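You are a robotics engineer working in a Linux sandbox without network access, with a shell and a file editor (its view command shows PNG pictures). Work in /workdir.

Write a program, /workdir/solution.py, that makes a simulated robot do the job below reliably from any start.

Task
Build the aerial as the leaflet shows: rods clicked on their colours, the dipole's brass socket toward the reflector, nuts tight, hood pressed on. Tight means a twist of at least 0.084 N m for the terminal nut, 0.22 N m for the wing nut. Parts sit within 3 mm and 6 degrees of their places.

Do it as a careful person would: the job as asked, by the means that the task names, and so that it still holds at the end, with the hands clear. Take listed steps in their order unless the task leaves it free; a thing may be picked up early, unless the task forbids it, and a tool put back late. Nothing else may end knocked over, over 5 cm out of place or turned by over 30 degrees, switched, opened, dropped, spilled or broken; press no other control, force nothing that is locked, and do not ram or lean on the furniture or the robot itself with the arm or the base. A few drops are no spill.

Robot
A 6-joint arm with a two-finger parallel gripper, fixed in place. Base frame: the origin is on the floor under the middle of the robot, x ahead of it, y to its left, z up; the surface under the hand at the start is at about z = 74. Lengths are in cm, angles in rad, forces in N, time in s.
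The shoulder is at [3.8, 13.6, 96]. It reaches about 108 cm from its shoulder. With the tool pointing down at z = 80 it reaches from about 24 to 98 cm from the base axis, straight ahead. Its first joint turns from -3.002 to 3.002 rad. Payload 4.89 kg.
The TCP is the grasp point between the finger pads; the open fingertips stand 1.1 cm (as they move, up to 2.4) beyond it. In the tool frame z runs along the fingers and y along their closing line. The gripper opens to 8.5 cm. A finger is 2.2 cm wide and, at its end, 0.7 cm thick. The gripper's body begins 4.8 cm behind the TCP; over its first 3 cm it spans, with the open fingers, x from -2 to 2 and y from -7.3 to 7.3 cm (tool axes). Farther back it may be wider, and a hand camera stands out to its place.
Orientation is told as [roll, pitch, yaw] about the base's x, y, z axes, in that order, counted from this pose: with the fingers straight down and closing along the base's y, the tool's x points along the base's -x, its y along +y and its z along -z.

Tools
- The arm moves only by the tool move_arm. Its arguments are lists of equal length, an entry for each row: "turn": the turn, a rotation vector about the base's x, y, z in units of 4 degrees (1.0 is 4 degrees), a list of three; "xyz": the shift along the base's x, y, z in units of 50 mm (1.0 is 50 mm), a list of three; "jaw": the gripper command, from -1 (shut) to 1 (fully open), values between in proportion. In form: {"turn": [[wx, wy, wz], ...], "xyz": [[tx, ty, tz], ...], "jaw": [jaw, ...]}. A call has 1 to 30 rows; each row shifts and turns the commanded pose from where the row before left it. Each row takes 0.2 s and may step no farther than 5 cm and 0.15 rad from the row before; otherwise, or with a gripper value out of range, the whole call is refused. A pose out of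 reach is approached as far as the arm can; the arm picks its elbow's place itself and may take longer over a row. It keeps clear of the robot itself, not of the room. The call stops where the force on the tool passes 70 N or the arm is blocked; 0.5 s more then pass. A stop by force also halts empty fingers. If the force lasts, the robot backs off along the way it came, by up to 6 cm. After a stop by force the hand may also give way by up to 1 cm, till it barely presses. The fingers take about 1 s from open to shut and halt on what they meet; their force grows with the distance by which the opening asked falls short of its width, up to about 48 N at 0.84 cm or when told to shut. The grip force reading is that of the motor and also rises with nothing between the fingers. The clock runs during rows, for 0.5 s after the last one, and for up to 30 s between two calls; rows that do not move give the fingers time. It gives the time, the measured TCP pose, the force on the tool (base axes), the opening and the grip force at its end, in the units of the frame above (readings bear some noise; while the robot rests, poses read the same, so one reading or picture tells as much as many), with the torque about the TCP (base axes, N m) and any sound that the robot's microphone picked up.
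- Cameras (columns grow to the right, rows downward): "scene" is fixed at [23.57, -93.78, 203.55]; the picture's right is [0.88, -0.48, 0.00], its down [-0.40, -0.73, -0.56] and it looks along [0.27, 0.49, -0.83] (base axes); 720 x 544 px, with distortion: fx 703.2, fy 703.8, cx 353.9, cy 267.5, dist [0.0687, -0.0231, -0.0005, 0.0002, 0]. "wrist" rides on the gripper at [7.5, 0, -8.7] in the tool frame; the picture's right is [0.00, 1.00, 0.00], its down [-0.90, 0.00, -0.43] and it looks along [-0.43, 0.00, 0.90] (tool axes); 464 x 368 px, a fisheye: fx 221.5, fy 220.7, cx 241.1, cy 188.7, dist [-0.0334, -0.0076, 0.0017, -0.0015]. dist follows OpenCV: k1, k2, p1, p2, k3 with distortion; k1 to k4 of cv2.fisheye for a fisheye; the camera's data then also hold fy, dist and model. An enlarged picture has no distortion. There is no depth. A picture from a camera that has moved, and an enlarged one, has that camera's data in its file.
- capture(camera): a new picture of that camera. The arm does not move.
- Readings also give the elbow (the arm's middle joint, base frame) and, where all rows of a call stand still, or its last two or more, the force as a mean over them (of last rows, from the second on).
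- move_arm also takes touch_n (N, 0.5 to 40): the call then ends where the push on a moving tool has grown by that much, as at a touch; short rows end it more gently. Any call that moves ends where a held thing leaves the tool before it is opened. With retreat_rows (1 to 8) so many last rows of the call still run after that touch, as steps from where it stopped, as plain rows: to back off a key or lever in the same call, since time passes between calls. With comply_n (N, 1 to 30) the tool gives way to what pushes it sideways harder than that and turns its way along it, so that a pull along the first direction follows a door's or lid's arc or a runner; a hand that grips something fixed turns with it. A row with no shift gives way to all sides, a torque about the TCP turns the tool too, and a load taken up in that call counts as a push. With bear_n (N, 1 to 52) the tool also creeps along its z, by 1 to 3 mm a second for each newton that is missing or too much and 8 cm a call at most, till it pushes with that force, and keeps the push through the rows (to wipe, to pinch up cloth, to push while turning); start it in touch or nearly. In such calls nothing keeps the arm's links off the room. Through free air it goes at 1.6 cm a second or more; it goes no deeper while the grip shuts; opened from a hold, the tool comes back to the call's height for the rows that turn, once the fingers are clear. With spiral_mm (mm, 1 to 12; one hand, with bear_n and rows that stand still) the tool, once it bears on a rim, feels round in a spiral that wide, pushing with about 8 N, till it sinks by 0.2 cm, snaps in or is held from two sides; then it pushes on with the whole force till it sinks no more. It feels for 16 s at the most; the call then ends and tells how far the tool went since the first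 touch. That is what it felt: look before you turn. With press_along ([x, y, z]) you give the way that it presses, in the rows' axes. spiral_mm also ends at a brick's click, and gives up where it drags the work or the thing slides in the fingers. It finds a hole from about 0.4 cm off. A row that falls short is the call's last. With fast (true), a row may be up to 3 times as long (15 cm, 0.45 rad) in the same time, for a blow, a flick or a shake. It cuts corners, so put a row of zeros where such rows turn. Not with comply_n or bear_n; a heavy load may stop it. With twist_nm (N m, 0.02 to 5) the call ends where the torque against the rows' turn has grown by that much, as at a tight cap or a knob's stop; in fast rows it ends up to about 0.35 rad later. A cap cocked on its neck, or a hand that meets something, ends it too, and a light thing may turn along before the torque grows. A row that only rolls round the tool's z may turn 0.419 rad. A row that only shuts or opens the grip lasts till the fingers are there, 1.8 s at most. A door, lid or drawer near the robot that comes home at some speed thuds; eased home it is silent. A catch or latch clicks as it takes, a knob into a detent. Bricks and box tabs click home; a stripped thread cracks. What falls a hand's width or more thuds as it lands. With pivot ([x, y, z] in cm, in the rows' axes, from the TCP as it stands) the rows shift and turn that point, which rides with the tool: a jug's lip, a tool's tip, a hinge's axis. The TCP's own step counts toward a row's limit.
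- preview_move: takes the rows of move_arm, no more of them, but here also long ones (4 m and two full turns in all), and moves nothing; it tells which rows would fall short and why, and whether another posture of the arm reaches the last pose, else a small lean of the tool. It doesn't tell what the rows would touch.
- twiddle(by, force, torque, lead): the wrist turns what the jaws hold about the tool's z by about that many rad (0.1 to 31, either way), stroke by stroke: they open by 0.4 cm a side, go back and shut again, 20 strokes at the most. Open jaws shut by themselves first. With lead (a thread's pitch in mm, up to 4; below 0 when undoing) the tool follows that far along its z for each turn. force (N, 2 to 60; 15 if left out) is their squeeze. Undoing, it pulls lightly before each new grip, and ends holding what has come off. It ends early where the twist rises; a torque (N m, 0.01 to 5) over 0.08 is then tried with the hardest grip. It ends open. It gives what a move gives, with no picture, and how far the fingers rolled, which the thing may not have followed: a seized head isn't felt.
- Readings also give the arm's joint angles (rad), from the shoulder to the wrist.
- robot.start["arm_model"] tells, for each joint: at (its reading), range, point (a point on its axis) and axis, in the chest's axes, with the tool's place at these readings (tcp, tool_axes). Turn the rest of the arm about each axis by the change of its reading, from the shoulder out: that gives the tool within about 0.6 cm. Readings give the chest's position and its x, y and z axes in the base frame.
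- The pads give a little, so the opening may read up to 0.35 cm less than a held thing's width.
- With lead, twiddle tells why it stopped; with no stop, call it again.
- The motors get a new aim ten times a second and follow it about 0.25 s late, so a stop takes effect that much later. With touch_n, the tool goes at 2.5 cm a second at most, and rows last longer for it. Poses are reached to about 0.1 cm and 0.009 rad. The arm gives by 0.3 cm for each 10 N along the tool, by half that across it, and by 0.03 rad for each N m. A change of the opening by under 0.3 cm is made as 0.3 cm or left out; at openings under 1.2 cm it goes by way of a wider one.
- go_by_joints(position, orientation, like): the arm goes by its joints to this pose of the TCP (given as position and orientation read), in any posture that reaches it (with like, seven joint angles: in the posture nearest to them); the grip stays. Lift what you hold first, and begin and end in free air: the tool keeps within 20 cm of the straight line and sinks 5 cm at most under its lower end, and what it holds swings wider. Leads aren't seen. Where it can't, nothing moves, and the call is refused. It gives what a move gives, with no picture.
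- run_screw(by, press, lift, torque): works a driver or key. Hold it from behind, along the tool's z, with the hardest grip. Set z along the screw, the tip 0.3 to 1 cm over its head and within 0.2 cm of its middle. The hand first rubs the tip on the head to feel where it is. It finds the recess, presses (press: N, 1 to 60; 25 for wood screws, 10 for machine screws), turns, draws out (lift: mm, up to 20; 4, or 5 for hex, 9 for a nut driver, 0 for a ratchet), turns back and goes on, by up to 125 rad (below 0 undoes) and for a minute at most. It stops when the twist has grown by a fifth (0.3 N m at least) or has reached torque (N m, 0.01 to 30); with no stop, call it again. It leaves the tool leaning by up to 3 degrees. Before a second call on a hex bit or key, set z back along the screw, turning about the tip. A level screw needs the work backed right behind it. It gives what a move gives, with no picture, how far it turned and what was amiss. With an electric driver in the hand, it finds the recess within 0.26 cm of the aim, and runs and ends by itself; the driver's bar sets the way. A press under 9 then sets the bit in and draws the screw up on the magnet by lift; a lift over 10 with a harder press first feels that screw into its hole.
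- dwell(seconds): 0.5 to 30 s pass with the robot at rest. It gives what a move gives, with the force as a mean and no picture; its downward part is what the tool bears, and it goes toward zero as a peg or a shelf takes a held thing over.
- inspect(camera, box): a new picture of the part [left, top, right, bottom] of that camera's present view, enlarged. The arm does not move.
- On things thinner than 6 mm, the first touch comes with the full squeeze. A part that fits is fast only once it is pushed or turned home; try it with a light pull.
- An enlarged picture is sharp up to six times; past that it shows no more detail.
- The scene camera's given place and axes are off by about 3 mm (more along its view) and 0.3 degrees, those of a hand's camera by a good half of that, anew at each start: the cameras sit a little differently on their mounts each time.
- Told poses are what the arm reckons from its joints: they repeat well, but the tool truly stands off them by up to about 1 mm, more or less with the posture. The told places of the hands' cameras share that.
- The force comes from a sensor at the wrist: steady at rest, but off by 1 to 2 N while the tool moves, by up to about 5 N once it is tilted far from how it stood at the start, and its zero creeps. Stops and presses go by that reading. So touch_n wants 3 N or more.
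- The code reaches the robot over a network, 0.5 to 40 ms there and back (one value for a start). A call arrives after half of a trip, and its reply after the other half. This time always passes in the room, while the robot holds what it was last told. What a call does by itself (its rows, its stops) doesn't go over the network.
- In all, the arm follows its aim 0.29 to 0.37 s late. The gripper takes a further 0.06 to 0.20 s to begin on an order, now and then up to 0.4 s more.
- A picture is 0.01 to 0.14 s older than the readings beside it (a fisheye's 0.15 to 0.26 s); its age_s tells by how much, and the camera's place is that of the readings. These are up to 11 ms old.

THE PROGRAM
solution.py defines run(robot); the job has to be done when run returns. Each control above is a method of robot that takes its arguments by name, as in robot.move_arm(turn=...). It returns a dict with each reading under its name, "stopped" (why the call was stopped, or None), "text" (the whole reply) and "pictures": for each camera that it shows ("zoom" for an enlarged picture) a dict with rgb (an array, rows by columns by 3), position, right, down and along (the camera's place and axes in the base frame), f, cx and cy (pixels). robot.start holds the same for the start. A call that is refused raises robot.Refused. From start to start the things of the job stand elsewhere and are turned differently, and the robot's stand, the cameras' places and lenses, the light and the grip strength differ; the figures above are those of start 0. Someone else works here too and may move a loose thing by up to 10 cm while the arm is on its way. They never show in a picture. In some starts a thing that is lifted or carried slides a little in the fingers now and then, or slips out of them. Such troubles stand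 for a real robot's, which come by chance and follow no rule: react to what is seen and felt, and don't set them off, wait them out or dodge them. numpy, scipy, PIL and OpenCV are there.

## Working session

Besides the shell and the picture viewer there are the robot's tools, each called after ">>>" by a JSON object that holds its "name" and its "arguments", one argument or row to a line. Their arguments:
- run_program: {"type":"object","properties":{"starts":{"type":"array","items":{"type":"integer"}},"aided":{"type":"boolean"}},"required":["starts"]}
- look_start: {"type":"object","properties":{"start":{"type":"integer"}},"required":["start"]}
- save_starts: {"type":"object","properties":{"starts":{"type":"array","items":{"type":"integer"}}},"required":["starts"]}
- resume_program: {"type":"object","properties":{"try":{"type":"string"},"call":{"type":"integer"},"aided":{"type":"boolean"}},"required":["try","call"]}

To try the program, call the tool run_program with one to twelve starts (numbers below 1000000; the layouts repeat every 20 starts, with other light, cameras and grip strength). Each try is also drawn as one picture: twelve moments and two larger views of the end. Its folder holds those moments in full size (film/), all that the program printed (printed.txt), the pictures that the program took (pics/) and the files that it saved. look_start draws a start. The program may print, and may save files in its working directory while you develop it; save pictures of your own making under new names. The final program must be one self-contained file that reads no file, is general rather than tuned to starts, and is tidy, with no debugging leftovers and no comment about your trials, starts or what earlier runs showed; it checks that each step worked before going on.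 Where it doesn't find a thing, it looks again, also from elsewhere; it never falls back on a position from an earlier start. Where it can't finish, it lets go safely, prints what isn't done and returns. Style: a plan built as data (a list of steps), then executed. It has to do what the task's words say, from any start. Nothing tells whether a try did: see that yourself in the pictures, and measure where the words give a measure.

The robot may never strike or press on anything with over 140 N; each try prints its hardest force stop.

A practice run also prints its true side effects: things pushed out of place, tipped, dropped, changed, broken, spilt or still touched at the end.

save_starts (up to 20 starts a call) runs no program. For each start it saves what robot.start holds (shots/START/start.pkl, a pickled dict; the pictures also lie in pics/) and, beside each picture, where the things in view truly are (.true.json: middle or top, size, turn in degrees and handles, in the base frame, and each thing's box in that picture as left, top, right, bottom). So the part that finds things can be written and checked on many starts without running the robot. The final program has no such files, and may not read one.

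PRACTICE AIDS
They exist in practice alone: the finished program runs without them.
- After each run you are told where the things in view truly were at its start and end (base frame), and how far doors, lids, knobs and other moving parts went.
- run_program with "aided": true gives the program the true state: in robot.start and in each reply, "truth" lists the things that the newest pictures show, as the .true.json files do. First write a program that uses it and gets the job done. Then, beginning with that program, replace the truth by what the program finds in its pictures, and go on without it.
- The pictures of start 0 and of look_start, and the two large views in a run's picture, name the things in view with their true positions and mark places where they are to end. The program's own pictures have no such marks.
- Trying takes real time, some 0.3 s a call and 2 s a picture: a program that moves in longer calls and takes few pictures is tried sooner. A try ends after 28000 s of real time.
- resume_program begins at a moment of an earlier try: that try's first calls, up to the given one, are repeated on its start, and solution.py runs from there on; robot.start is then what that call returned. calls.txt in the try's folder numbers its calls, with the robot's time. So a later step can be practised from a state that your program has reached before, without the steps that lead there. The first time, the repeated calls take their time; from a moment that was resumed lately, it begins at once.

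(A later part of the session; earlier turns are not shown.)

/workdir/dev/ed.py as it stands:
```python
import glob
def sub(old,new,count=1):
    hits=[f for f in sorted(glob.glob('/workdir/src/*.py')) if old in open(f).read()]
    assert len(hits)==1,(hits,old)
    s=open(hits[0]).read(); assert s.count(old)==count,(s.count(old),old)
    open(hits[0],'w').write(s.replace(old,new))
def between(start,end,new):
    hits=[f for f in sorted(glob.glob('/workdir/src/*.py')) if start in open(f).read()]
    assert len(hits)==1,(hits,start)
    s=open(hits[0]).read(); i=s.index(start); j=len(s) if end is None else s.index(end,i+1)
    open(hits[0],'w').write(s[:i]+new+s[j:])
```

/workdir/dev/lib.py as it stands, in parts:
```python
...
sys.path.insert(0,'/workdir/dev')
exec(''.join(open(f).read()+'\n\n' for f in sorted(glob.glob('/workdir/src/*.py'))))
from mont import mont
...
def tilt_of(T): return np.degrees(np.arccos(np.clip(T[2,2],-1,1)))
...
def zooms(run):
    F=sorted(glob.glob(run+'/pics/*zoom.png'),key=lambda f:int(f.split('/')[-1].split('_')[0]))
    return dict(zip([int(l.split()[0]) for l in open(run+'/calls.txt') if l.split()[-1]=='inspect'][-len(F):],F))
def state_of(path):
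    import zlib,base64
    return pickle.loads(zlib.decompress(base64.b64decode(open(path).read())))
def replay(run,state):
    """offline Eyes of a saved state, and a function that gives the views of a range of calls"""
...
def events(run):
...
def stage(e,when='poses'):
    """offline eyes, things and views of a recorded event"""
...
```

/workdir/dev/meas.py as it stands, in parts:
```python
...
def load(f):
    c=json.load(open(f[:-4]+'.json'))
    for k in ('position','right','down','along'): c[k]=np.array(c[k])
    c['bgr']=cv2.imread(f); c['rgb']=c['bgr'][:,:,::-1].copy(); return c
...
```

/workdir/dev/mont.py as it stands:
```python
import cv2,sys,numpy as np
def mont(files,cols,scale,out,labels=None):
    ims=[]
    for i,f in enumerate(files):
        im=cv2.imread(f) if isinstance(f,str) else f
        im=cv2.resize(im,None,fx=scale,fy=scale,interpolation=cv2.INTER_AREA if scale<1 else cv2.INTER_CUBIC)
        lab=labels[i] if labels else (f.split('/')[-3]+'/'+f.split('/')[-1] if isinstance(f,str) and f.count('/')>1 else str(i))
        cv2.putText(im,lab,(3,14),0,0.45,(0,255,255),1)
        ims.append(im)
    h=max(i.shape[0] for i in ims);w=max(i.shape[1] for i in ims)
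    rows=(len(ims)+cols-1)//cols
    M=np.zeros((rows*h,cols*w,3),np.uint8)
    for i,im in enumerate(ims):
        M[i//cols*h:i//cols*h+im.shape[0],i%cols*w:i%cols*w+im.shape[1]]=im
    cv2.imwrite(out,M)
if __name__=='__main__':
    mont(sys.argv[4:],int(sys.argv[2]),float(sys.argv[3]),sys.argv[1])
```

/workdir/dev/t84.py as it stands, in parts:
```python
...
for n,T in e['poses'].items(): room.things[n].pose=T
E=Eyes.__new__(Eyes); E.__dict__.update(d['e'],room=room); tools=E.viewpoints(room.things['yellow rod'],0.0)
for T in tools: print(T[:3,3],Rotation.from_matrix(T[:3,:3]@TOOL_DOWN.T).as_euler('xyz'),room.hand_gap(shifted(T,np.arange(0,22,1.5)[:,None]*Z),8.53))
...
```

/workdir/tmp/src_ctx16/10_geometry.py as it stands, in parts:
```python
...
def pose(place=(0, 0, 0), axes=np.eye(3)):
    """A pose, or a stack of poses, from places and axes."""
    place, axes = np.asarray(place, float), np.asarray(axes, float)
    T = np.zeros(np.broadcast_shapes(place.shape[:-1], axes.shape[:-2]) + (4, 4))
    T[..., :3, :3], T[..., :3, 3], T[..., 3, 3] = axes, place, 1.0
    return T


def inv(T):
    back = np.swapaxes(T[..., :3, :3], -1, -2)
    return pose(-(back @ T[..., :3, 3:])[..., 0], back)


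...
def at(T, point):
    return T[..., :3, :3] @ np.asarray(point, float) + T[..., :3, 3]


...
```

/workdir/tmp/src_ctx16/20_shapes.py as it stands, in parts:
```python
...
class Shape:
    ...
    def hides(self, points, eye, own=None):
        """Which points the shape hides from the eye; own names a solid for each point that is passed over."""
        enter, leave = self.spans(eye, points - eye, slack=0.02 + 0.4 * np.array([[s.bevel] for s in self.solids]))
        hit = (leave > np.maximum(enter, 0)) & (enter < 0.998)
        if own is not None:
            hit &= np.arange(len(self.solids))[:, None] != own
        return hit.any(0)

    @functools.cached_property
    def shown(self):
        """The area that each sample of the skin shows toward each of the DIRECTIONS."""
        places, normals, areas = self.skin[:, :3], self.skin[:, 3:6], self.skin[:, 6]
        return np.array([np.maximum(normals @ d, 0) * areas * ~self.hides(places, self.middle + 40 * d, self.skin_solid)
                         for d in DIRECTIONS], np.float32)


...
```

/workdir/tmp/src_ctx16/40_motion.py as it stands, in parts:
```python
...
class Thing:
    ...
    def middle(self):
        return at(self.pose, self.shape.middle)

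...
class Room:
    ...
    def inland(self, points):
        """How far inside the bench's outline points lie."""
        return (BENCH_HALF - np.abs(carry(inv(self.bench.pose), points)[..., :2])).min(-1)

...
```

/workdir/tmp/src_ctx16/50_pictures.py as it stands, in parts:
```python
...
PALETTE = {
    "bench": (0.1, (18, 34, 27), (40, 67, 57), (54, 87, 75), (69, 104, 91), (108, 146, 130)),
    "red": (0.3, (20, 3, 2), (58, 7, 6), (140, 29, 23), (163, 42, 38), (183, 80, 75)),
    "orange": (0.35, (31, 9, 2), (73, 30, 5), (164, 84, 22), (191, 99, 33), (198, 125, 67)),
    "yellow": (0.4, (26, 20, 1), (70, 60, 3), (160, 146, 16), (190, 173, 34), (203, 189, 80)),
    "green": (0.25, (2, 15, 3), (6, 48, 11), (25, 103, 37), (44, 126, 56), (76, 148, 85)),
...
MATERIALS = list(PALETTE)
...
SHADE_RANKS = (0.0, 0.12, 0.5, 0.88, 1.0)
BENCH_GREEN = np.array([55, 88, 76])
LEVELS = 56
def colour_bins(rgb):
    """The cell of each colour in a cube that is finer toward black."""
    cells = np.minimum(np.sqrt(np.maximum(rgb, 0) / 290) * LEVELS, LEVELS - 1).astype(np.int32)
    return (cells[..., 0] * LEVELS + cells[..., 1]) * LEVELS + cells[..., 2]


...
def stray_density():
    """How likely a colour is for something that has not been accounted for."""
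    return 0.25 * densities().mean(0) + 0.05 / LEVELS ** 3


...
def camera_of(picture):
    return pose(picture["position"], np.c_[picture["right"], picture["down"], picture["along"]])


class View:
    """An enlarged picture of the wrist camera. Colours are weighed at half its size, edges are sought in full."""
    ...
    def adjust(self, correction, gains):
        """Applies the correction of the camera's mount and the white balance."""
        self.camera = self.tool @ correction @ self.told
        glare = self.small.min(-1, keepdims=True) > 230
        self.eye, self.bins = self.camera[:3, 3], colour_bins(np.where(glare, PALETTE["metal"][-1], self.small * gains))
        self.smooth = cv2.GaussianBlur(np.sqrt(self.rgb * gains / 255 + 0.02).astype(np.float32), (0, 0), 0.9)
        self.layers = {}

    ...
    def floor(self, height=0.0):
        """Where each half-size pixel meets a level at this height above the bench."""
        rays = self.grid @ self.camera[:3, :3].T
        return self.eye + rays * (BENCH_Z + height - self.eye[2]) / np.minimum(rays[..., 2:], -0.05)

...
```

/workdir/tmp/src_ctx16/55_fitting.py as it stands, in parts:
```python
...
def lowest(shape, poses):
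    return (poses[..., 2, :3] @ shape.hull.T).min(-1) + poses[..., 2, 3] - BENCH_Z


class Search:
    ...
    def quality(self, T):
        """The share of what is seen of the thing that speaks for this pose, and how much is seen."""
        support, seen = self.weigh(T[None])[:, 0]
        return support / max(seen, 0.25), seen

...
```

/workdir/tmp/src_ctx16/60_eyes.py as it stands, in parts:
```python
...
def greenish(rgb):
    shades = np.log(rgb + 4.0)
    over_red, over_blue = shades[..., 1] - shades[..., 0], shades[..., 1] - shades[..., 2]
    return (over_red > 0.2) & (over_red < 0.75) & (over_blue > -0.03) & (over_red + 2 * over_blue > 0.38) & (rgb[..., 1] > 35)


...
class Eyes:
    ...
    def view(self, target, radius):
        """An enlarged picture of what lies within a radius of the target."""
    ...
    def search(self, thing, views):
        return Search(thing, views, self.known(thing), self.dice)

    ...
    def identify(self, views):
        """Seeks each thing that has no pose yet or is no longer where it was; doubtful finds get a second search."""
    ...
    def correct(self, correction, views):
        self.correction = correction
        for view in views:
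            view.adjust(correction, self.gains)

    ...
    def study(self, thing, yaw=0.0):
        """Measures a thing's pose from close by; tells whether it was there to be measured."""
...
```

```bash
cd /workdir && sed -n 1,122p src/55_fitting.py; grep -n "leaflet" src/20_shapes.py; sed -n 192,226p src/20_shapes.py; timeout 100 python3 dev/z.py runs/097_start206 5 0.55 1-22
```

```text
# ---------------------------------------------------------------- finding a thing's pose

WOODEN = ("board", "long batten", "short batten")
FLAT = ("jig", "leaflet", *WOODEN)
STEADY = ("dipole", "hood", "balun", "reflector")

# A wing nut on its side may roll on its hub by this much, till a wing meets the bench.
WING_ROLL = 0.29


def rests_of(kind):
    """The axes with which a kind of thing can lie on the bench; upright comes first."""
    rolled = rot(np.array(both(WING_ROLL))[:, None] * Z) @ X
    ways = {"hood": [X / 2, Y / 2], "dipole": [Y / 2, Y / 1.2], "wing nut": [X / 2, X / 1.5, *rolled / 2]}
    sides = np.pi * np.array(ways.get(kind, [Y / 2]))
    return rot([0 * X] if kind in FLAT else [0 * X, *sides, *-sides, np.pi * Y])


def laid(shape, middles, axes, lifts=0.0):
    """Poses with these axes whose middles lie over these places, and whose lowest points are at the lifts."""
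    places = middles - axes @ shape.middle
    places[..., 2] = BENCH_Z + np.asarray(lifts) - (axes[..., 2, :] @ shape.hull.T).min(-1)
    return pose(places, axes)


def lowest(shape, poses):
    return (poses[..., 2, :3] @ shape.hull.T).min(-1) + poses[..., 2, 3] - BENCH_Z


class Search:
    """Breeds poses of a thing till they explain the colours in some views."""

    def __init__(self, thing, views, known, dice):
        self.kind, self.shape, self.dice = thing.kind, thing.shape, dice
        self.evidence = [Evidence(view, self.shape, known) for view in views]
        self.area = self.shape.shown.sum(1).max()

    def weigh(self, poses, samples=None):
        count = len(self.shape.skin)
        some = slice(None) if samples is None or samples >= count else self.dice.permutation(count)[:samples]
        scale = count / min(samples or count, count)
        return sum(e.weigh(poses, some) for e in self.evidence) * scale / self.area

    def score(self, poses, samples=None):
        """The evidence for each pose, less what is unlikely in it: lying high or askew, or turned as this thing seldom is."""
        support, seen = self.weigh(poses, samples)
        askew = np.sqrt(np.maximum(1 - np.abs(poses[:, 2, :3]).max(-1) ** 2, 0))
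        toppled = (self.kind in STEADY) * (poses[:, 2, 2] < 0.5)
        averted = (self.kind == "leaflet") * (np.sum(poses[:, :2, 1] * poses[:, :2, 3], -1) < 0)
        rolled = (self.kind == "reflector") * np.abs(poses[:, 2, 0] * poses[:, 2, 2])
        doubt = 0.03 * lowest(self.shape, poses) + 0.12 * (np.minimum(askew, 0.3) + toppled) + 0.3 * rolled + averted
        surplus = support - seen * doubt - 0.2
        return np.where(surplus > 0, surplus, surplus / (seen + 0.2))

    def quality(self, T):
        """The share of what is seen of the thing that speaks for this pose, and how much is seen."""
        support, seen = self.weigh(T[None])[:, 0]
        return support / max(seen, 0.25), seen

    def seeds(self, allowed, count):
        """Poses that put some point of the thing where its colour shows; most lie flat on the bench."""
        shape, dice, loose = self.shape, self.dice, self.kind not in FLAT
        eyes, places, areas = np.split(np.concatenate([e.spots() for e in self.evidence]), [3, 6], axis=1)
        areas = areas[:, 0] * allowed(places)
        if not areas.any():
            return np.zeros((0, 4, 4))
        crowd = np.unique(np.round(places[:, :2] / 3), axis=0, return_inverse=True)[1].ravel()
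        odds = areas / np.sqrt(np.bincount(crowd, areas)[crowd] + 1e-9)
        chosen = dice.choice(len(places), count, p=odds / odds.sum())
        pitches = loose * dice.normal(0, 0.4, (count, 1)) * (dice.random((count, 1)) < 0.25)
        axes = rot(dice.uniform(-np.pi, np.pi, (count, 1)) * Z) @ rot(pitches * X) @ dice.choice(rests_of(self.kind), count)
        poses = laid(shape, np.zeros((count, 3)), axes, loose * dice.choice([0, 0, 0, 0, 3, 6], count))
        main = shape.skin[self.evidence[0].colour_of == 0, :3]
        anchors = at(poses, shape.middle) + 0.7 * (axes @ (dice.choice(main, count) - shape.middle)[..., None])[..., 0] + 0.3 * Z
        eyes, rays = eyes[chosen], (places - eyes)[chosen]
        return shifted(poses, eyes + rays * (anchors - eyes)[:, 2:] / rays[:, 2:] - anchors)

    def offspring(self, poses, stride):
        n, shape, dice = len(poses), self.shape, self.dice
        sizes = stride * np.exp(dice.uniform(-2.2, 0, (n, 1)))
        halves = (shape.high - shape.low) / 2
        axes, lifts = poses[:, :3, :3], lowest(shape, poses)
        steps = axes @ (sizes * dice.normal(size=(n, 3)) * np.sqrt(halves / halves.mean()))[..., None]
        middles = at(poses, shape.middle) + steps[..., 0]
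        axes = rot(sizes * dice.normal(size=(n, 1)) / shape.radius * Z) @ axes
        leap = dice.random(n)
        if self.kind in FLAT:
            return laid(shape, middles, rot(np.pi * (leap < 0.1)[:, None] * Z) @ axes)
        levers = np.sqrt(np.square(halves).sum() - np.square(halves))
        axes = axes @ rot(1.5 * sizes * dice.normal(size=(n, 3)) / levers * (dice.random((n, 3)) < 0.3))
        flips = np.eye(3)[dice.choice(3, n, p=halves / halves.sum())] * dice.integers(1, 4, (n, 1)) * np.pi / 2
        axes = axes @ rot(flips * (leap < 0.12)[:, None])
        nearest = np.eye(3)[np.abs(axes[:, 2]).argmax(-1)] * np.sign(axes[:, 2])
        axes = rot(swing_onto((axes @ nearest[..., None])[..., 0], Z) * (leap > 0.85)[:, None]) @ axes
        tops = np.where(lifts > 2.5, 11, 3)
        lifts = lifts + 1.5 * sizes[:, 0] * dice.normal(size=n) * (dice.random(n) < 0.35)
        return laid(shape, middles, axes, np.clip(lifts, 0, tops) * (dice.random(n) > 0.1))

    def distinct(self, poses, scores, count, apart):
        """The best poses that differ from each other."""
        order = np.argsort(-scores)[:400]
        marks = carry(poses[order], self.shape.middle + np.diag(np.maximum(self.shape.high - self.shape.low, 3) / 2))
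        keep, free = [], np.ones(len(order), bool)
        while free.any() and len(keep) < count:
            keep.append(free.argmax())
            free &= np.linalg.norm(marks - marks[keep[-1]], axis=-1).max(-1) > apart
        return poses[order[keep]]

    def run(self, allowed, guesses=(), count=8000):
        """The best pose, or None where nothing of the thing's colour shows."""
        poses = np.concatenate([self.seeds(allowed, count), np.reshape(guesses, (-1, 4, 4))])
        if not len(poses):
            return None
        poses = np.concatenate([self.distinct(poses, self.score(poses, 120), 40, 1.2), np.reshape(guesses, (-1, 4, 4))])
        size = 0.5 + 0.1 * self.shape.radius
        for keep, stride, samples in [(20, 1.5, 150)] * 3 + [(10, 1.0, 250)] * 4 + [(4, 0.6, 500)] * 4 + [(1, 0.3, 900)] * 3:
            brood = np.repeat(poses, 120000 // samples // len(poses), 0)
            poses = np.concatenate([poses, self.offspring(brood, stride * size)])
            poses = self.distinct(poses, self.score(poses, samples) - 9 * ~allowed(at(poses, self.shape.middle)), keep, 1.2)
        return poses[0]


208:    "leaflet": Shape([box("paper", both(21.0), both(0.15), (0, 29.7), frame=pose((0, -9.6, 0), rot(-0.47 * X))),
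def batten_shape(length):
    return Shape([box("wood", both(length / 2), both(3.0), (0, 0.8), 0.05),
                  box("wood", both(length / 2), both(0.72), (0.8, 2.4), 0.08)], spacing=1.0)


STUD_X, BOOM_TOP = -7.8, 6.0
STATIONS = {"black": 0.0, "red": 6.5, "orange": 12.0, "yellow": 17.5, "green": 23.0, "blue": 28.5}
ROD_LENGTHS = {"red": 17.6, "orange": 16.6, "yellow": 15.6, "green": 14.6, "blue": 13.6}
BENCH_HALF = np.array([67.5, 35.5])
SHAPES = {
    "bench": Shape([box("bench", *map(both, BENCH_HALF - 1.2), (-0.02, 0))], spacing=3.0),
    "pad": Shape([box("black", both(1.1), both(0.36), (-1.85, -0.1))], spacing=0.3),
    "jig": jig_shape(),
    "long batten": batten_shape(20.5),
    "short batten": batten_shape(11.0),
    "board": Shape([box("wood", both(13.5), both(2.8), (0, 0.8), 0.05)], spacing=1.0),
    "leaflet": Shape([box("paper", both(21.0), both(0.15), (0, 29.7), frame=pose((0, -9.6, 0), rot(-0.47 * X))),
                      box("paper", both(21.0), (-9.6, 9.6), (0, 0.2))], spacing=3.0),
    "reflector": Shape([box("metal", both(0.9), both(12.0), (0, 0.8), 0.06)] + saddle("metal", 1.8),
                       [rim((0, 0, 0.8), 0.38)], spacing=0.7),
    "wing nut": Shape([tube("metal", (0, 0, 0), (0, 0, 0.8), 0.69)]
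                      + [box("metal", both(0.57), both(0.18), both(0.6), 0.06, pose((s * 1.13, 0, 0.96), rot(s * 0.22 * Y)))
                         for s in both(1)], [rim((0, 0, 0.8), 0.31)], spacing=0.25),
    "dipole": dipole_shape(),
    "balun": Shape([box("circuit", both(1.2), both(2.9), (0, 0.16)), box("core", both(0.9), both(0.65), (0.16, 1.3), 0.25)],
                   [rim((0, y, 0.16), 0.28) for y in both(2.1)], spacing=0.4),
    "nut": Shape([tube("brass", (0, 0, 0), (0, 0, 1.7), 0.645)], [rim((0, 0, 1.7), 0.21)], spacing=0.25),
    "hood": Shape([box("grey", both(2.1), both(3.7), (0, 2.9), 0.03)], spacing=0.7),
    **{colour + " rod": rod_shape(colour, length) for colour, length in ROD_LENGTHS.items()},
}


SEATS = {"reflector": (STUD_X, 0, BOOM_TOP), "wing nut": (STUD_X, 0, 6.8), "dipole": (0, 0, BOOM_TOP), "balun": (0, 0, 8.0),
         "first nut": (0, -2.1, 8.16), "second nut": (0, 2.1, 8.16), "hood": (0, 0, 7.6),
         **{colour + " rod": (STATIONS[colour], 0, BOOM_TOP) for colour in ROD_LENGTHS}}
```

View /workdir/tmp/m1.png

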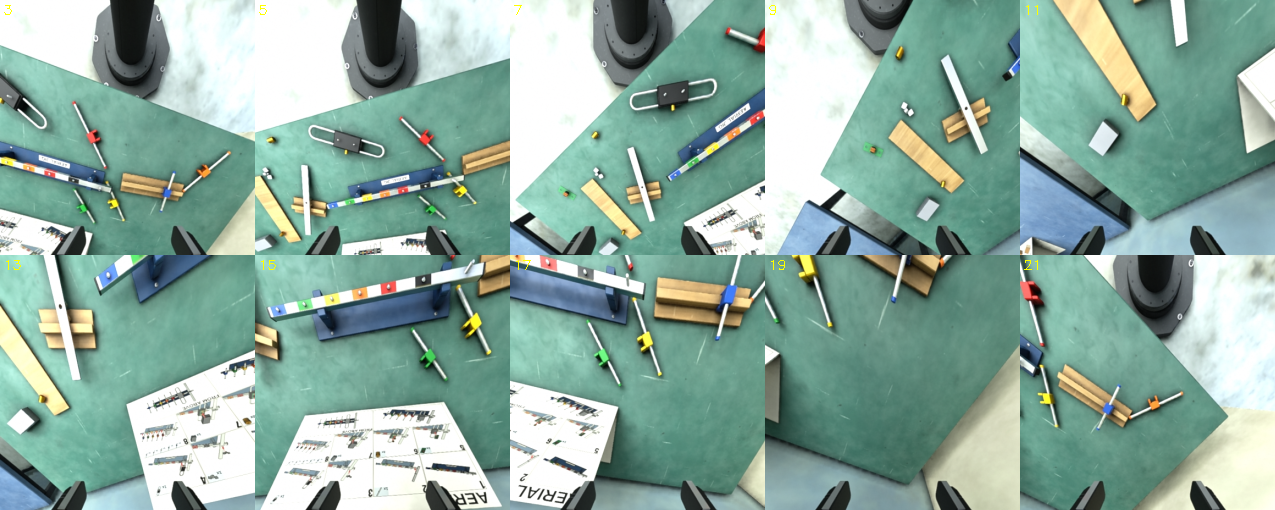

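```bash
cd /workdir && sed -n 70,140p dev/lib.py; cat dev/t94.py; ls runs | wc -l; ls runs/*/pics/003_zoom.png | wc -l; df -h /workdir | tail -1
```

```text
def offline_room(run):
    d=pickle.load(open(run+'/meta2.pkl','rb')); G=pickle.load(open(run+'/gt.pkl','rb'))
    st=pickle.load(open('/workdir/shots/%d/start.pkl'%(int(run.split('start')[1])%20),'rb'))
    N={'nut 1':'first nut','nut 2':'second nut'}
    room=Room(Linkage(st),{N.get(n,n):Thing(N.get(n,n),'nut' if n in N else n) for n in G}); room.bench.pose=d['bench']
    for n,T in G.items(): room.things[N.get(n,n)].pose=T
    return room
def lean(T): return np.degrees(np.arccos(-T[2,2].clip(-1,1)))
def state_room(path):
    import zlib,base64
    d=pickle.loads(zlib.decompress(base64.b64decode(open(path).read()))); T={n:Thing(n,t['kind']) for n,t in d['th'].items()}
    for n,t in d['th'].items(): T[n].__dict__.update({k:v for k,v in t.items() if k!='shape'})
    L=Linkage(pickle.load(open('/workdir/shots/0/start.pkl','rb'))); room=Room(L,T); room.bench.pose=d['bench']; return room
def zooms(run):
    F=sorted(glob.glob(run+'/pics/*zoom.png'),key=lambda f:int(f.split('/')[-1].split('_')[0]))
    return dict(zip([int(l.split()[0]) for l in open(run+'/calls.txt') if l.split()[-1]=='inspect'][-len(F):],F))
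def state_of(path):
    import zlib,base64
    return pickle.loads(zlib.decompress(base64.b64decode(open(path).read())))
def replay(run,state):
    """offline Eyes of a saved state, and a function that gives the views of a range of calls"""
    d=state_of(run+'/state_%s.txt'%state if '/' not in state else state); room=state_room(run+'/state_%s.txt'%state if '/' not in state else state)
    E=Eyes.__new__(Eyes); E.__dict__.update(d['e'],room=room); D=zooms(run)
    def views(a,b=None,opening=8.53):
        out=[]
        for n in D:
            if a<=n<=(b or a):
                p=meas.load(D[n]); v=View(p,camera_of(p)@inv(E.mount),opening); v.adjust(E.correction,E.gains); v.n=n; out.append(v)
        return out
    return E,room.things,views
def show(ims,cols=3,out='/workdir/tmp/m1.png'):
    while len(ims)%cols: ims=ims+[0*ims[0]]
    cv2.imwrite(out,np.vstack([np.hstack(ims[i:i+cols]) for i in range(0,len(ims),cols)]))
def events(run):
    out=[]
    with open(run+'/events.pkl','rb') as f:
        while True:
            try: out.append(pickle.load(f))
            except EOFError: break
    D=zooms(run)
    for e in out: e['files']=[D.get(n) for n,_,_ in e['shots']]; e['n']=e['shots'][0][0] if e['shots'] else -1; e['run']=run
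    return out
LINK=Linkage(pickle.load(open('/workdir/shots/0/start.pkl','rb')))
def stage(e,when='poses'):
    """offline eyes, things and views of a recorded event"""
    TH={n:Thing(n,'nut' if n in('first nut','second nut') else n) for n in e[when]}
    for n,t in TH.items(): t.pose=e[when][n]; t.built=n in e['built']
    room=Room(LINK,TH); room.bench.pose=e['bench']
    E=Eyes.__new__(Eyes); E.room=room; E.dice=np.random.default_rng(1); E.gains=e['gains']; E.correction=e['C']; V=[]
    for f,(n,tool,op) in zip(e['files'],e['shots']):
        v=View(meas.load(f),tool,op); v.adjust(e['C'],e['gains']); v.n=n; V.append(v)
    return E,TH,V
def true_of(e,t,T):
    c=[x for x in e['truth'] if 'size' in x and kind_of(x)==t.kind]
    return min(c,key=lambda x:np.linalg.norm(at(T,t.shape.middle)-x['centre'])) if c else None
# offline replay of all recorded studies of one kind: t94.py name part parts [run prefix]
exec(open('/workdir/dev/lib.py').read())
np.set_printoptions(precision=2,suppress=True,linewidth=200)
class A:
    aim=np.eye(4)
    def spread(s): pass
    def travel(s,T): pass
runs=sorted(os.path.dirname(f) for p in (sys.argv[4:] or ['']) for f in glob.glob('runs/%s*/events.pkl'%p))
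EV=[]
for run in runs:
    try: EV+=[e for e in events(run) if e['what']=='study' and e['name']==sys.argv[1] and e['after'][e['name']] is not None and len(e['files'])==6 and None not in e['files']]
    except Exception as x: continue
for e in EV[int(sys.argv[2])::int(sys.argv[3])]:
    E,TH,V=stage(e,'poses'); t=TH[e['name']]; it=iter(V); E.arm=A(); E.viewpoints=lambda *a:np.array([np.eye(4)]*3); E.view=lambda *a:next(it)
    t0=time.time(); r=E.study(t); W=e['after'][t.name]
    if t.pose is None: print('LOST',e['run'][5:],e['n'],flush=True); continue
    d=np.linalg.norm(t.middle()-at(W,t.shape.middle)); da=np.degrees(np.arccos(np.clip(W[:3,2]@t.pose[:3,2],-1,1)))
    print('DIFF' if d>.15 or da>4 else 'same',e['run'][5:],e['n'],e['result'],r,'tilt %d -> %d'%(tilt_of(W),tilt_of(t.pose)),'moved %.2f %d deg lift %.2f'%(d,da,lowest(t.shape,t.pose)),'%.1fs'%(time.time()-t0),flush=True)
233
130
/dev/vda        252G   14G   68G  17% /
```

```bash
cd /workdir && cat > dev/t95.py <<'E'
exec(open('/workdir/dev/lib.py').read())
np.set_printoptions(precision=2,suppress=True,linewidth=200)
G={}
for f in sorted(glob.glob('runs/*/state_00.txt')):
    try: G[int(f.split('start')[1].split('/')[0])]=state_of(f)['e']['gains']
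    except Exception as x: pass
L=sorted(G.items(),key=lambda kv:kv[1].mean())
print(len(L))
for k,g in L[:14]+L[-8:]: print(k,g, 'mean %.2f'%g.mean())
print(np.percentile([g.mean() for k,g in L],[10,25,50,75,90]))
p=meas.load('runs/097_start206/pics/015_zoom.png') if os.path.exists('runs/097_start206/pics/015_zoom.png') else None
rgb=p['rgb']; print(rgb.shape, np.percentile(rgb[310:440,130:400].reshape(-1,3),[10,30,50,70,90],axis=0))
E
timeout 300 python3 dev/t95.py
```

```text
101
206 [0.52 0.55 0.54] mean 0.54
1040 [0.6  0.65 0.64] mean 0.63
1003 [0.74 0.75 0.65] mean 0.71
1029 [0.73 0.74 0.67] mean 0.72
64 [0.69 0.78 0.78] mean 0.75
1009 [0.75 0.78 0.73] mean 0.75
1046 [0.75 0.79 0.73] mean 0.76
107 [0.73 0.79 0.81] mean 0.78
204 [0.76 0.81 0.78] mean 0.78
86 [0.77 0.82 0.78] mean 0.79
66 [0.72 0.83 0.84] mean 0.80
73 [0.71 0.82 0.85] mean 0.80
74 [0.82 0.85 0.78] mean 0.82
80 [0.79 0.85 0.82] mean 0.82
1017 [1.06 1.17 1.13] mean 1.12
1043 [1.   1.14 1.25] mean 1.13
1030 [1.06 1.17 1.17] mean 1.13
72 [1.06 1.17 1.19] mean 1.14
84 [1.08 1.21 1.21] mean 1.16
69 [1.31 1.19 1.01] mean 1.17
70 [1.17 1.22 1.15] mean 1.18
1016 [1.31 1.38 1.46] mean 1.38
[0.8  0.86 0.93 1.02 1.1 ]
(464, 464, 3) [[ 91. 139. 127.]
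 [108. 165. 150.]
 [154. 187. 174.]
 [254. 255. 254.]
 [255. 255. 255.]]
```

```bash
cd /workdir && grep -n "densities\|stray_density\|colour_bins\|colour_density" src/*.py dev/lib.py; sed -n 228,284p src/55_fitting.py
```

```text
src/50_pictures.py:28:def colour_bins(rgb):
src/50_pictures.py:34:def colour_density(scatter, *shades, n=100000):
src/50_pictures.py:40:    counts = np.bincount(colour_bins(np.maximum(roots + blur, 0) ** 2), minlength=LEVELS ** 3)
src/50_pictures.py:45:def densities():
src/50_pictures.py:46:    return np.array([colour_density(*PALETTE[name]) for name in MATERIALS], np.float32)
src/50_pictures.py:50:def stray_density():
src/50_pictures.py:52:    return 0.25 * densities().mean(0) + 0.05 / LEVELS ** 3
src/50_pictures.py:82:        self.eye, self.bins = self.camera[:3, 3], colour_bins(np.where(glare, PALETTE["metal"][-1], self.small * gains))
src/50_pictures.py:144:        expected = np.max([densities()[m, view.bins] for m in near], 0) + stray_density()[view.bins]
src/50_pictures.py:146:        likely = np.array([densities()[MATERIALS.index(c), view.bins] for c in self.colours])
            view.adjust(correction, gains)
    return correction


def reds_at(view, places):
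    """The red channel of a view at a grid of places."""
    pixels = view.project(places)[0].astype(np.float32)
    return cv2.remap(view.rgb, pixels, None, cv2.INTER_LINEAR, borderMode=cv2.BORDER_REPLICATE)[..., 0]


def knurl_lead(T, views):
    """How much rougher the side of a terminal nut looks on its upper half than on its lower."""
    roughness = np.full(2, 1e-3)
    for view in views:
        eye = at(inv(T), view.eye)
        angles = np.arctan2(eye[1], eye[0]) + np.linspace(-0.9, 0.9, 37)
        for half, heights in enumerate((np.linspace(0.15, 0.6, 6), np.linspace(1.0, 1.55, 6))):
            places = np.array([np.c_[0.64 * np.cos(angles), 0.64 * np.sin(angles), np.full(37, z)] for z in heights])
            shades = np.log(reds_at(view, carry(T, places)).mean(0) + 20)
            roughness[half] += np.sort(np.abs(np.diff(shades[::2], 2)))[:-3].mean()
    return np.log(roughness[1] / roughness[0])


def hollow_lead(T, views):
    """How much more the underside of a hood than its top looks like a bright rim round a dark hollow."""
    square, lead = ring(1, 9, 48) / np.abs(ring(1, 9, 48)).max(-1, keepdims=True), 0.0
    borders = np.array([square * (SHAPES["hood"].high - inset) for inset in (0.06, 0.15, 0.5, 0.7)])
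    for view in views:
        for side, height in ((-1, 0), (1, SHAPES["hood"].high[2])):
            shades = np.log(reds_at(view, carry(T, borders + height * Z)) + 10.0)
            facing = side * unit(at(inv(T), view.eye) - height * Z)[2]
            lead -= side * max(facing, 0) * (np.median(shades[:2].max(0) - shades[2:].mean(0)) - 0.25)
    return lead


def plain_lead(T, views):
    """How much plainer the upturned top of a reflector looks than its underside would, with the legs standing across it."""
    strips = np.array([np.linspace((x, -2.5, 0.8), (x, 2.5, 0.8), 51) for x in both(0.55)])
    shades = np.log([reds_at(view, carry(T, strips)) + 20.0 for view in views])
    ridges = np.sort(np.abs(shades[..., 2:] - shades[..., :-2]))[..., -6:].mean(-1).min()
    return (0.15 - ridges) * (T[2, 2] > 0.7)


def stud_lead(T, views):
    """How much more the top of a dipole than its underside looks like two bright studs on black."""
    studs = np.array([[(x, y + d, z) for x in spread(0.2, 0.1) for d in spread(0.2, 0.1) for z in (1.45, 1.8, 2.15)] for y in both(2.1)])
    face, lead = np.array([[(x, y, 1.15) for x in both(1.2) for y in spread(3, 0.5)]]), 0.0
    for view, side in itertools.product(views, both(1)):
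        bright, dark = (np.log(reds_at(view, carry(T, places * [1, 1, side] + 0.85 * Z)) + 20.0) for places in (studs, face))
        facing = side * unit(at(inv(T), view.eye))[2]
        lead += side * max(facing - 0.5, 0) * (np.quantile(bright, 0.85, axis=1).mean() - np.median(dark) - 0.55)
    return lead


def overturned(thing, T):
    """A pose turned over about the middle of the thing's main body."""
    return turned(T, np.pi * T[:3, 0], at(T, {"reflector": 0.4 * Z, "dipole": 0.85 * Z}.get(thing.kind, thing.shape.middle)))
```

```bash
cd /workdir && cat > tmp/e1.py <<'E'
exec(open('/workdir/dev/ed.py').read())
between('def colour_bins(rgb):','@functools.cache\ndef hand_shape','''def colour_bins(rgb, gains):
    """The cell of each of the camera's colours, once balanced, in a cube that is finer toward black. All glare is alike."""
    rgb = np.where(rgb.min(-1, keepdims=True) > 230, PALETTE["metal"][-1], np.minimum(rgb, 255) * gains)
    cells = np.minimum(np.sqrt(rgb / 290) * LEVELS, LEVELS - 1).astype(np.int32)
    return (cells[..., 0] * LEVELS + cells[..., 1]) * LEVELS + cells[..., 2]


def colour_density(gains, scatter, *shades, n=100000):
    """How likely a material is to show each cell of the colour cube."""
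    dice = np.random.default_rng(0)
    light = dice.random(n)
    roots = np.array([np.interp(light, SHADE_RANKS, channel) for channel in np.sqrt(shades).T]).T
    blur = scatter * np.exp(0.4 * dice.normal(size=(n, 1))) * (dice.normal(size=(n, 3)) + 1.5 * dice.normal(size=(n, 1)))
    counts = np.bincount(colour_bins(np.maximum(roots + blur, 0) ** 2 / gains, gains), minlength=LEVELS ** 3)
    return gaussian_filter(counts.reshape((LEVELS,) * 3) / n, 0.5).ravel()


@functools.lru_cache(2)
def densities(*gains):
    """The colour densities of the materials, and that of anything that has not been accounted for."""
    known = np.array([colour_density(np.array(gains), *PALETTE[name]) for name in MATERIALS], np.float32)
    return known, 0.25 * known.mean(0) + 0.05 / LEVELS ** 3


''')
sub('''        glare = self.small.min(-1, keepdims=True) > 230
        self.eye, self.bins = self.camera[:3, 3], colour_bins(np.where(glare, PALETTE["metal"][-1], self.small * gains))
''','''        self.eye, self.gains, self.bins = self.camera[:3, 3], gains, colour_bins(self.small, gains)
''')
sub('''        expected = np.max([densities()[m, view.bins] for m in near], 0) + stray_density()[view.bins]
''','''        density, stray = densities(*view.gains)
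        expected = np.max([density[m, view.bins] for m in near], 0) + stray[view.bins]
''')
sub("likely = np.array([densities()[MATERIALS.index(c), view.bins]","likely = np.array([density[MATERIALS.index(c), view.bins]")
E
python3 tmp/e1.py
cat > dev/t96.py <<'E'
# offline replay of the first overview: t96.py srcdir exposure runs...
import sys
exec(open('/workdir/dev/lib.py').read().replace("/workdir/src/*.py",sys.argv[1]+"/*.py"))
np.set_printoptions(precision=2,suppress=True,linewidth=200)
k=float(sys.argv[2])
for run in sys.argv[3:]:
    d=state_of(run+'/state_00.txt'); E,TH,views=replay(run,'00'); ref={n:t.pose for n,t in TH.items()}
    D=zooms(run); first=sorted(D); first=[n for n in first if n<=22][:10]
    E.correction=pose(); E.gains=np.ones(3); V=[]
    for n in first:
        p=meas.load(D[n]); p['rgb']=np.clip(p['rgb']*k,0,255).astype(np.uint8); V.append(View(p,camera_of(p)@inv(E.mount),8.53))
    for t in TH.values(): t.pose=None; t.built=False; t.missed=[]
    px=np.concatenate([v.small[E.room.inland(v.floor())>2] for v in V]); E.gains=BENCH_GREEN/np.median(px[greenish(px)],0)
    E.correct(E.correction,V); E.dice=np.random.default_rng(1); t0=time.time(); E.identify(V); out=[]; Q={}
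    for n,t in TH.items():
        if t.pose is None: out.append(n+':none'); continue
        Q[n]=E.search(t,V).quality(t.pose)[0]
        c=[T for m,T in ref.items() if TH[m].kind==t.kind and T is not None]
        e=min([np.linalg.norm(t.middle()-at(T,t.shape.middle)) for T in c] or [-1])
        if e>1.5: out.append('%s:%.0f'%(n,e))
    print(run[5:],'g %.2f'%E.gains.mean(),'%ds'%(time.time()-t0),'q',' '.join('%s %.2f'%(n[:4],Q.get(n,0)) for n in('jig','leaflet','board','reflector','hood','wing nut','first nut','balun','dipole','yellow rod')),'|',*out,flush=True)
E
cat > tmp/r1.sh <<'E'
R="runs/097_start206 $(ls -d runs/*_start1040 | tail -1) $(ls -d runs/*_start1003 | tail -1) $(ls -d runs/*_start1016 | tail -1) runs/092_start1066"
timeout 500 python3 dev/t96.py /workdir/tmp/src_ctx16 1 $R > tmp/o1.txt 2>&1 &
timeout 500 python3 dev/t96.py /workdir/src 1 $R > tmp/o2.txt 2>&1; wait; cat tmp/o1.txt; echo; cat tmp/o2.txt
E
bash tmp/r1.sh
```

```text
097_start206 g 0.54 21s q jig 0.61 leaf 0.00 boar 0.62 refl 0.94 hood 0.40 wing 0.94 firs 0.44 balu 0.48 dipo 0.79 yell 0.29 | leaflet:none hood:67 second nut:none wing nut:7
082_start1040 g 0.63 16s q jig 0.69 leaf 0.09 boar 0.93 refl 0.96 hood 0.88 wing 0.85 firs 0.51 balu 0.61 dipo 0.82 yell 0.64 |
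068_start1003 g 0.71 14s q jig 0.69 leaf 0.31 boar 0.94 refl 0.31 hood 0.92 wing 0.76 firs 0.56 balu 0.57 dipo 0.81 yell 0.35 |
066_start1016 g 1.38 13s q jig 0.68 leaf 0.62 boar 0.88 refl 0.86 hood 0.83 wing 0.90 firs 0.72 balu 0.75 dipo 0.79 yell 0.67 |
092_start1066 g 0.98 14s q jig 0.70 leaf 0.76 boar 0.96 refl 0.94 hood 0.88 wing 0.90 firs 0.66 balu 0.66 dipo 0.88 yell 0.65 |

097_start206 g 0.54 20s q jig 0.63 leaf 0.74 boar 0.85 refl 0.91 hood 0.83 wing 0.84 firs 0.34 balu 0.49 dipo 0.79 yell 0.50 | reflector:34 hood:67 second nut:33 wing nut:50
082_start1040 g 0.63 14s q jig 0.69 leaf 0.64 boar 0.93 refl 0.93 hood 0.88 wing 0.81 firs 0.61 balu 0.61 dipo 0.83 yell 0.64 |
068_start1003 g 0.71 13s q jig 0.69 leaf 0.56 boar 0.96 refl 0.31 hood 0.93 wing 0.77 firs 0.56 balu 0.57 dipo 0.81 yell 0.35 |
066_start1016 g 1.38 13s q jig 0.68 leaf 0.62 boar 0.88 refl 0.86 hood 0.83 wing 0.90 firs 0.72 balu 0.75 dipo 0.79 yell 0.67 |
092_start1066 g 0.98 15s q jig 0.70 leaf 0.76 boar 0.96 refl 0.94 hood 0.88 wing 0.90 firs 0.67 balu 0.66 dipo 0.88 yell 0.65 |
```

```bash
cd /workdir && sed -i "s/        if e>1.5: out.append('%s:%.0f'%(n,e))/        if e>1.5: out.append('%s:%.0f%s'%(n,e,t.middle().round(0)))/" dev/t96.py && cat > tmp/r1.sh <<'E'
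R="runs/092_start1065 runs/092_start1066 runs/092_start1067 runs/092_start1068 runs/092_start1069 runs/092_start1070 runs/091_start1059 runs/091_start1060 runs/091_start1061 runs/091_start1062"
(timeout 100 python3 dev/t96.py /workdir/src 1 runs/097_start206; timeout 400 python3 dev/t96.py /workdir/src 1.8 $R) > tmp/o1.txt 2>&1 &
timeout 500 python3 dev/t96.py /workdir/src 0.6 $R > tmp/o2.txt 2>&1; wait; cat tmp/o1.txt; echo; cat tmp/o2.txt
E
bash tmp/r1.sh
```

```text
097_start206 g 0.54 20s q jig 0.63 leaf 0.74 boar 0.85 refl 0.91 hood 0.83 wing 0.84 firs 0.34 balu 0.49 dipo 0.79 yell 0.50 | reflector:34[ 60. -39.  75.] hood:67[ 72. -65.  75.] second nut:33[ 40. -41.  75.] wing nut:50[ 48. -47.  75.]
092_start1065 g 0.56 19s q jig 0.70 leaf 0.62 boar 0.96 refl 0.75 hood 0.86 wing 0.76 firs 0.70 balu 0.76 dipo 0.76 yell 0.67 |
092_start1066 g 0.55 14s q jig 0.72 leaf 0.73 boar 0.95 refl 0.91 hood 0.87 wing 0.88 firs 0.67 balu 0.66 dipo 0.87 yell 0.64 |
092_start1067 g 0.50 15s q jig 0.64 leaf 0.65 boar 0.91 refl 0.84 hood 0.84 wing 0.76 firs 0.64 balu 0.70 dipo 0.75 yell 0.64 |
092_start1068 g 0.49 14s q jig 0.70 leaf 0.74 boar 0.93 refl 0.89 hood 0.85 wing 0.78 firs 0.54 balu 0.61 dipo 0.81 yell 0.69 |
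092_start1069 g 0.58 14s q jig 0.67 leaf 0.64 boar 0.94 refl 0.86 hood 0.82 wing 0.86 firs 0.54 balu 0.73 dipo 0.77 yell 0.74 |
092_start1070 g 0.60 13s q jig 0.71 leaf 0.72 boar 0.95 refl 0.90 hood 0.91 wing 0.86 firs 0.63 balu 0.67 dipo 0.78 yell 0.71 |
091_start1059 g 0.48 13s q jig 0.65 leaf 0.79 boar 0.92 refl 0.89 hood 0.78 wing 0.79 firs 0.50 balu 0.62 dipo 0.83 yell 0.73 |
091_start1060 g 0.56 14s q jig 0.68 leaf 0.67 boar 0.94 refl 0.92 hood 0.86 wing 0.84 firs 0.78 balu 0.66 dipo 0.84 yell 0.70 |
091_start1061 g 0.49 14s q jig 0.67 leaf 0.71 boar 0.96 refl 0.84 hood 0.84 wing 0.82 firs 0.60 balu 0.64 dipo 0.81 yell 0.76 |
091_start1062 g 0.57 13s q jig 0.66 leaf 0.84 boar 0.96 refl 0.92 hood 0.85 wing 0.85 firs 0.72 balu 0.71 dipo 0.83 yell 0.67 |

092_start1065 g 1.68 19s q jig 0.70 leaf 0.63 boar 0.96 refl 0.73 hood 0.91 wing 0.77 firs 0.72 balu 0.78 dipo 0.74 yell 0.70 |
092_start1066 g 1.60 14s q jig 0.71 leaf 0.75 boar 0.95 refl 0.94 hood 0.87 wing 0.90 firs 0.69 balu 0.57 dipo 0.88 yell 0.65 |
092_start1067 g 1.49 15s q jig 0.64 leaf 0.69 boar 0.91 refl 0.85 hood 0.92 wing 0.77 firs 0.67 balu 0.68 dipo 0.75 yell 0.72 |
092_start1068 g 1.46 15s q jig 0.70 leaf 0.76 boar 0.94 refl 0.90 hood 0.92 wing 0.77 firs 0.51 balu 0.55 dipo 0.81 yell 0.70 |
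092_start1069 g 1.71 15s q jig 0.67 leaf 0.67 boar 0.95 refl 0.88 hood 0.89 wing 0.87 firs 0.60 balu 0.72 dipo 0.72 yell 0.74 |
092_start1070 g 1.78 14s q jig 0.70 leaf 0.75 boar 0.96 refl 0.90 hood 0.92 wing 0.90 firs 0.68 balu 0.64 dipo 0.77 yell 0.69 |
091_start1059 g 1.44 13s q jig 0.66 leaf 0.79 boar 0.93 refl 0.91 hood 0.86 wing 0.82 firs 0.54 balu 0.65 dipo 0.84 yell 0.73 |
091_start1060 g 1.65 13s q jig 0.67 leaf 0.69 boar 0.95 refl 0.95 hood 0.89 wing 0.84 firs 0.78 balu 0.68 dipo 0.84 yell 0.70 |
091_start1061 g 1.45 12s q jig 0.65 leaf 0.76 boar 0.96 refl 0.88 hood 0.92 wing 0.83 firs 0.60 balu 0.66 dipo 0.81 yell 0.80 |
091_start1062 g 1.69 14s q jig 0.66 leaf 0.85 boar 0.96 refl 0.96 hood 0.88 wing 0.89 firs 0.70 balu 0.73 dipo 0.83 yell 0.67 |
```

```bash
cd /workdir && cat > dev/t97.py <<'E'
# offline replay of recorded studies at another exposure: t97.py target_gain every [run prefix]
exec(open('/workdir/dev/lib.py').read())
np.set_printoptions(precision=2,suppress=True,linewidth=200)
class A:
    aim=np.eye(4)
    def spread(s): pass
    def travel(s,T): pass
runs=sorted(os.path.dirname(f) for p in (sys.argv[3:] or ['']) for f in glob.glob('runs/%s*/events.pkl'%p))
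_load=meas.load; K=[1]
def load(f):
    p=_load(f); p['rgb']=np.clip(p['rgb']*K[0],0,255).astype(np.uint8); return p
meas.load=load
EV=[]
for run in runs:
    try: EV+=[e for e in events(run) if e['what']=='study' and e['result'] and e['after'][e['name']] is not None and len(e['files'])==6 and None not in e['files']]
    except Exception as x: continue
for e in EV[::int(sys.argv[2])]:
    K[0]=e['gains'].mean()/float(sys.argv[1]); e['gains']=e['gains']/K[0]
    E,TH,V=stage(e,'poses'); t=TH[e['name']]; it=iter(V); E.arm=A(); E.viewpoints=lambda *a:np.array([np.eye(4)]*3); E.view=lambda *a:next(it)
    t0=time.time(); r=E.study(t); W=e['after'][t.name]
    if t.pose is None: print('LOST',e['run'][5:],e['n'],t.name,flush=True); continue
    d=np.linalg.norm(t.middle()-at(W,t.shape.middle)); da=np.degrees(np.arccos(np.clip(W[:3,2]@t.pose[:3,2],-1,1)))
    print('DIFF' if d>.12 or da>4 else 'same',e['run'][5:],e['n'],t.name,r,'tilt %d -> %d'%(tilt_of(W),tilt_of(t.pose)),'moved %.2f %d deg lift %.2f'%(d,da,lowest(t.shape,t.pose)),'%.1fs'%(time.time()-t0),flush=True)
E
(timeout 560 python3 dev/t97.py 0.5 1 091 092 > tmp/o1.txt 2>&1 & timeout 560 python3 dev/t97.py 1.55 1 091 092 > tmp/o2.txt 2>&1; wait); for f in tmp/o1.txt tmp/o2.txt; do grep -c same $f; grep -v same $f | cut -c1-150 | head -40; echo; done
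```

```text
307
DIFF 091_start1059 477 second nut True tilt 6 -> 84 moved 0.30 78 deg lift 0.32 0.5s
DIFF 092_start1065 740 yellow rod True tilt 89 -> 89 moved 0.16 0 deg lift 0.14 1.0s
DIFF 092_start1070 298 dipole True tilt 29 -> 150 moved 0.11 179 deg lift 0.65 8.0s
DIFF 092_start1070 307 dipole True tilt 30 -> 150 moved 0.13 179 deg lift 0.65 7.1s
DIFF 092_start1070 316 dipole True tilt 30 -> 150 moved 0.12 179 deg lift 0.65 7.9s
DIFF 092_start1070 325 dipole True tilt 30 -> 150 moved 0.11 179 deg lift 0.61 6.9s
DIFF 092_start1070 334 dipole True tilt 30 -> 149 moved 0.12 179 deg lift 0.66 7.1s
DIFF 092_start1070 343 dipole True tilt 30 -> 148 moved 0.16 179 deg lift 0.59 6.8s
DIFF 092_start1070 352 dipole True tilt 30 -> 149 moved 0.12 179 deg lift 0.65 8.0s
DIFF 092_start1070 361 dipole True tilt 29 -> 150 moved 0.11 179 deg lift 0.70 7.5s
DIFF 092_start1070 370 dipole True tilt 30 -> 150 moved 0.12 179 deg lift 0.68 7.8s
DIFF 092_start1070 379 dipole True tilt 30 -> 150 moved 0.11 179 deg lift 0.65 7.3s
DIFF 092_start1070 388 dipole True tilt 30 -> 150 moved 0.12 179 deg lift 0.66 7.5s

306
DIFF 091_start1059 477 second nut True tilt 6 -> 21 moved 0.21 15 deg lift 0.00 0.5s
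DIFF 091_start1060 71 second nut True tilt 90 -> 85 moved 0.09 5 deg lift 0.00 0.4s
DIFF 092_start1065 740 yellow rod True tilt 89 -> 89 moved 0.14 0 deg lift 0.12 0.9s
DIFF 092_start1070 298 dipole True tilt 29 -> 150 moved 0.13 179 deg lift 0.63 8.1s
DIFF 092_start1070 307 dipole True tilt 30 -> 149 moved 0.15 179 deg lift 0.61 7.2s
DIFF 092_start1070 316 dipole True tilt 30 -> 149 moved 0.15 179 deg lift 0.61 7.7s
DIFF 092_start1070 325 dipole True tilt 30 -> 149 moved 0.14 179 deg lift 0.57 6.7s
DIFF 092_start1070 334 dipole True tilt 30 -> 149 moved 0.15 179 deg lift 0.61 7.2s
DIFF 092_start1070 343 dipole True tilt 30 -> 149 moved 0.14 179 deg lift 0.63 7.4s
DIFF 092_start1070 352 dipole True tilt 30 -> 149 moved 0.13 179 deg lift 0.62 7.8s
DIFF 092_start1070 361 dipole True tilt 29 -> 149 moved 0.15 179 deg lift 0.64 7.3s
DIFF 092_start1070 370 dipole True tilt 30 -> 149 moved 0.15 179 deg lift 0.63 7.8s
DIFF 092_start1070 379 dipole True tilt 30 -> 149 moved 0.15 179 deg lift 0.60 7.5s
DIFF 092_start1070 388 dipole True tilt 30 -> 149 moved 0.15 179 deg lift 0.62 7.9s
```

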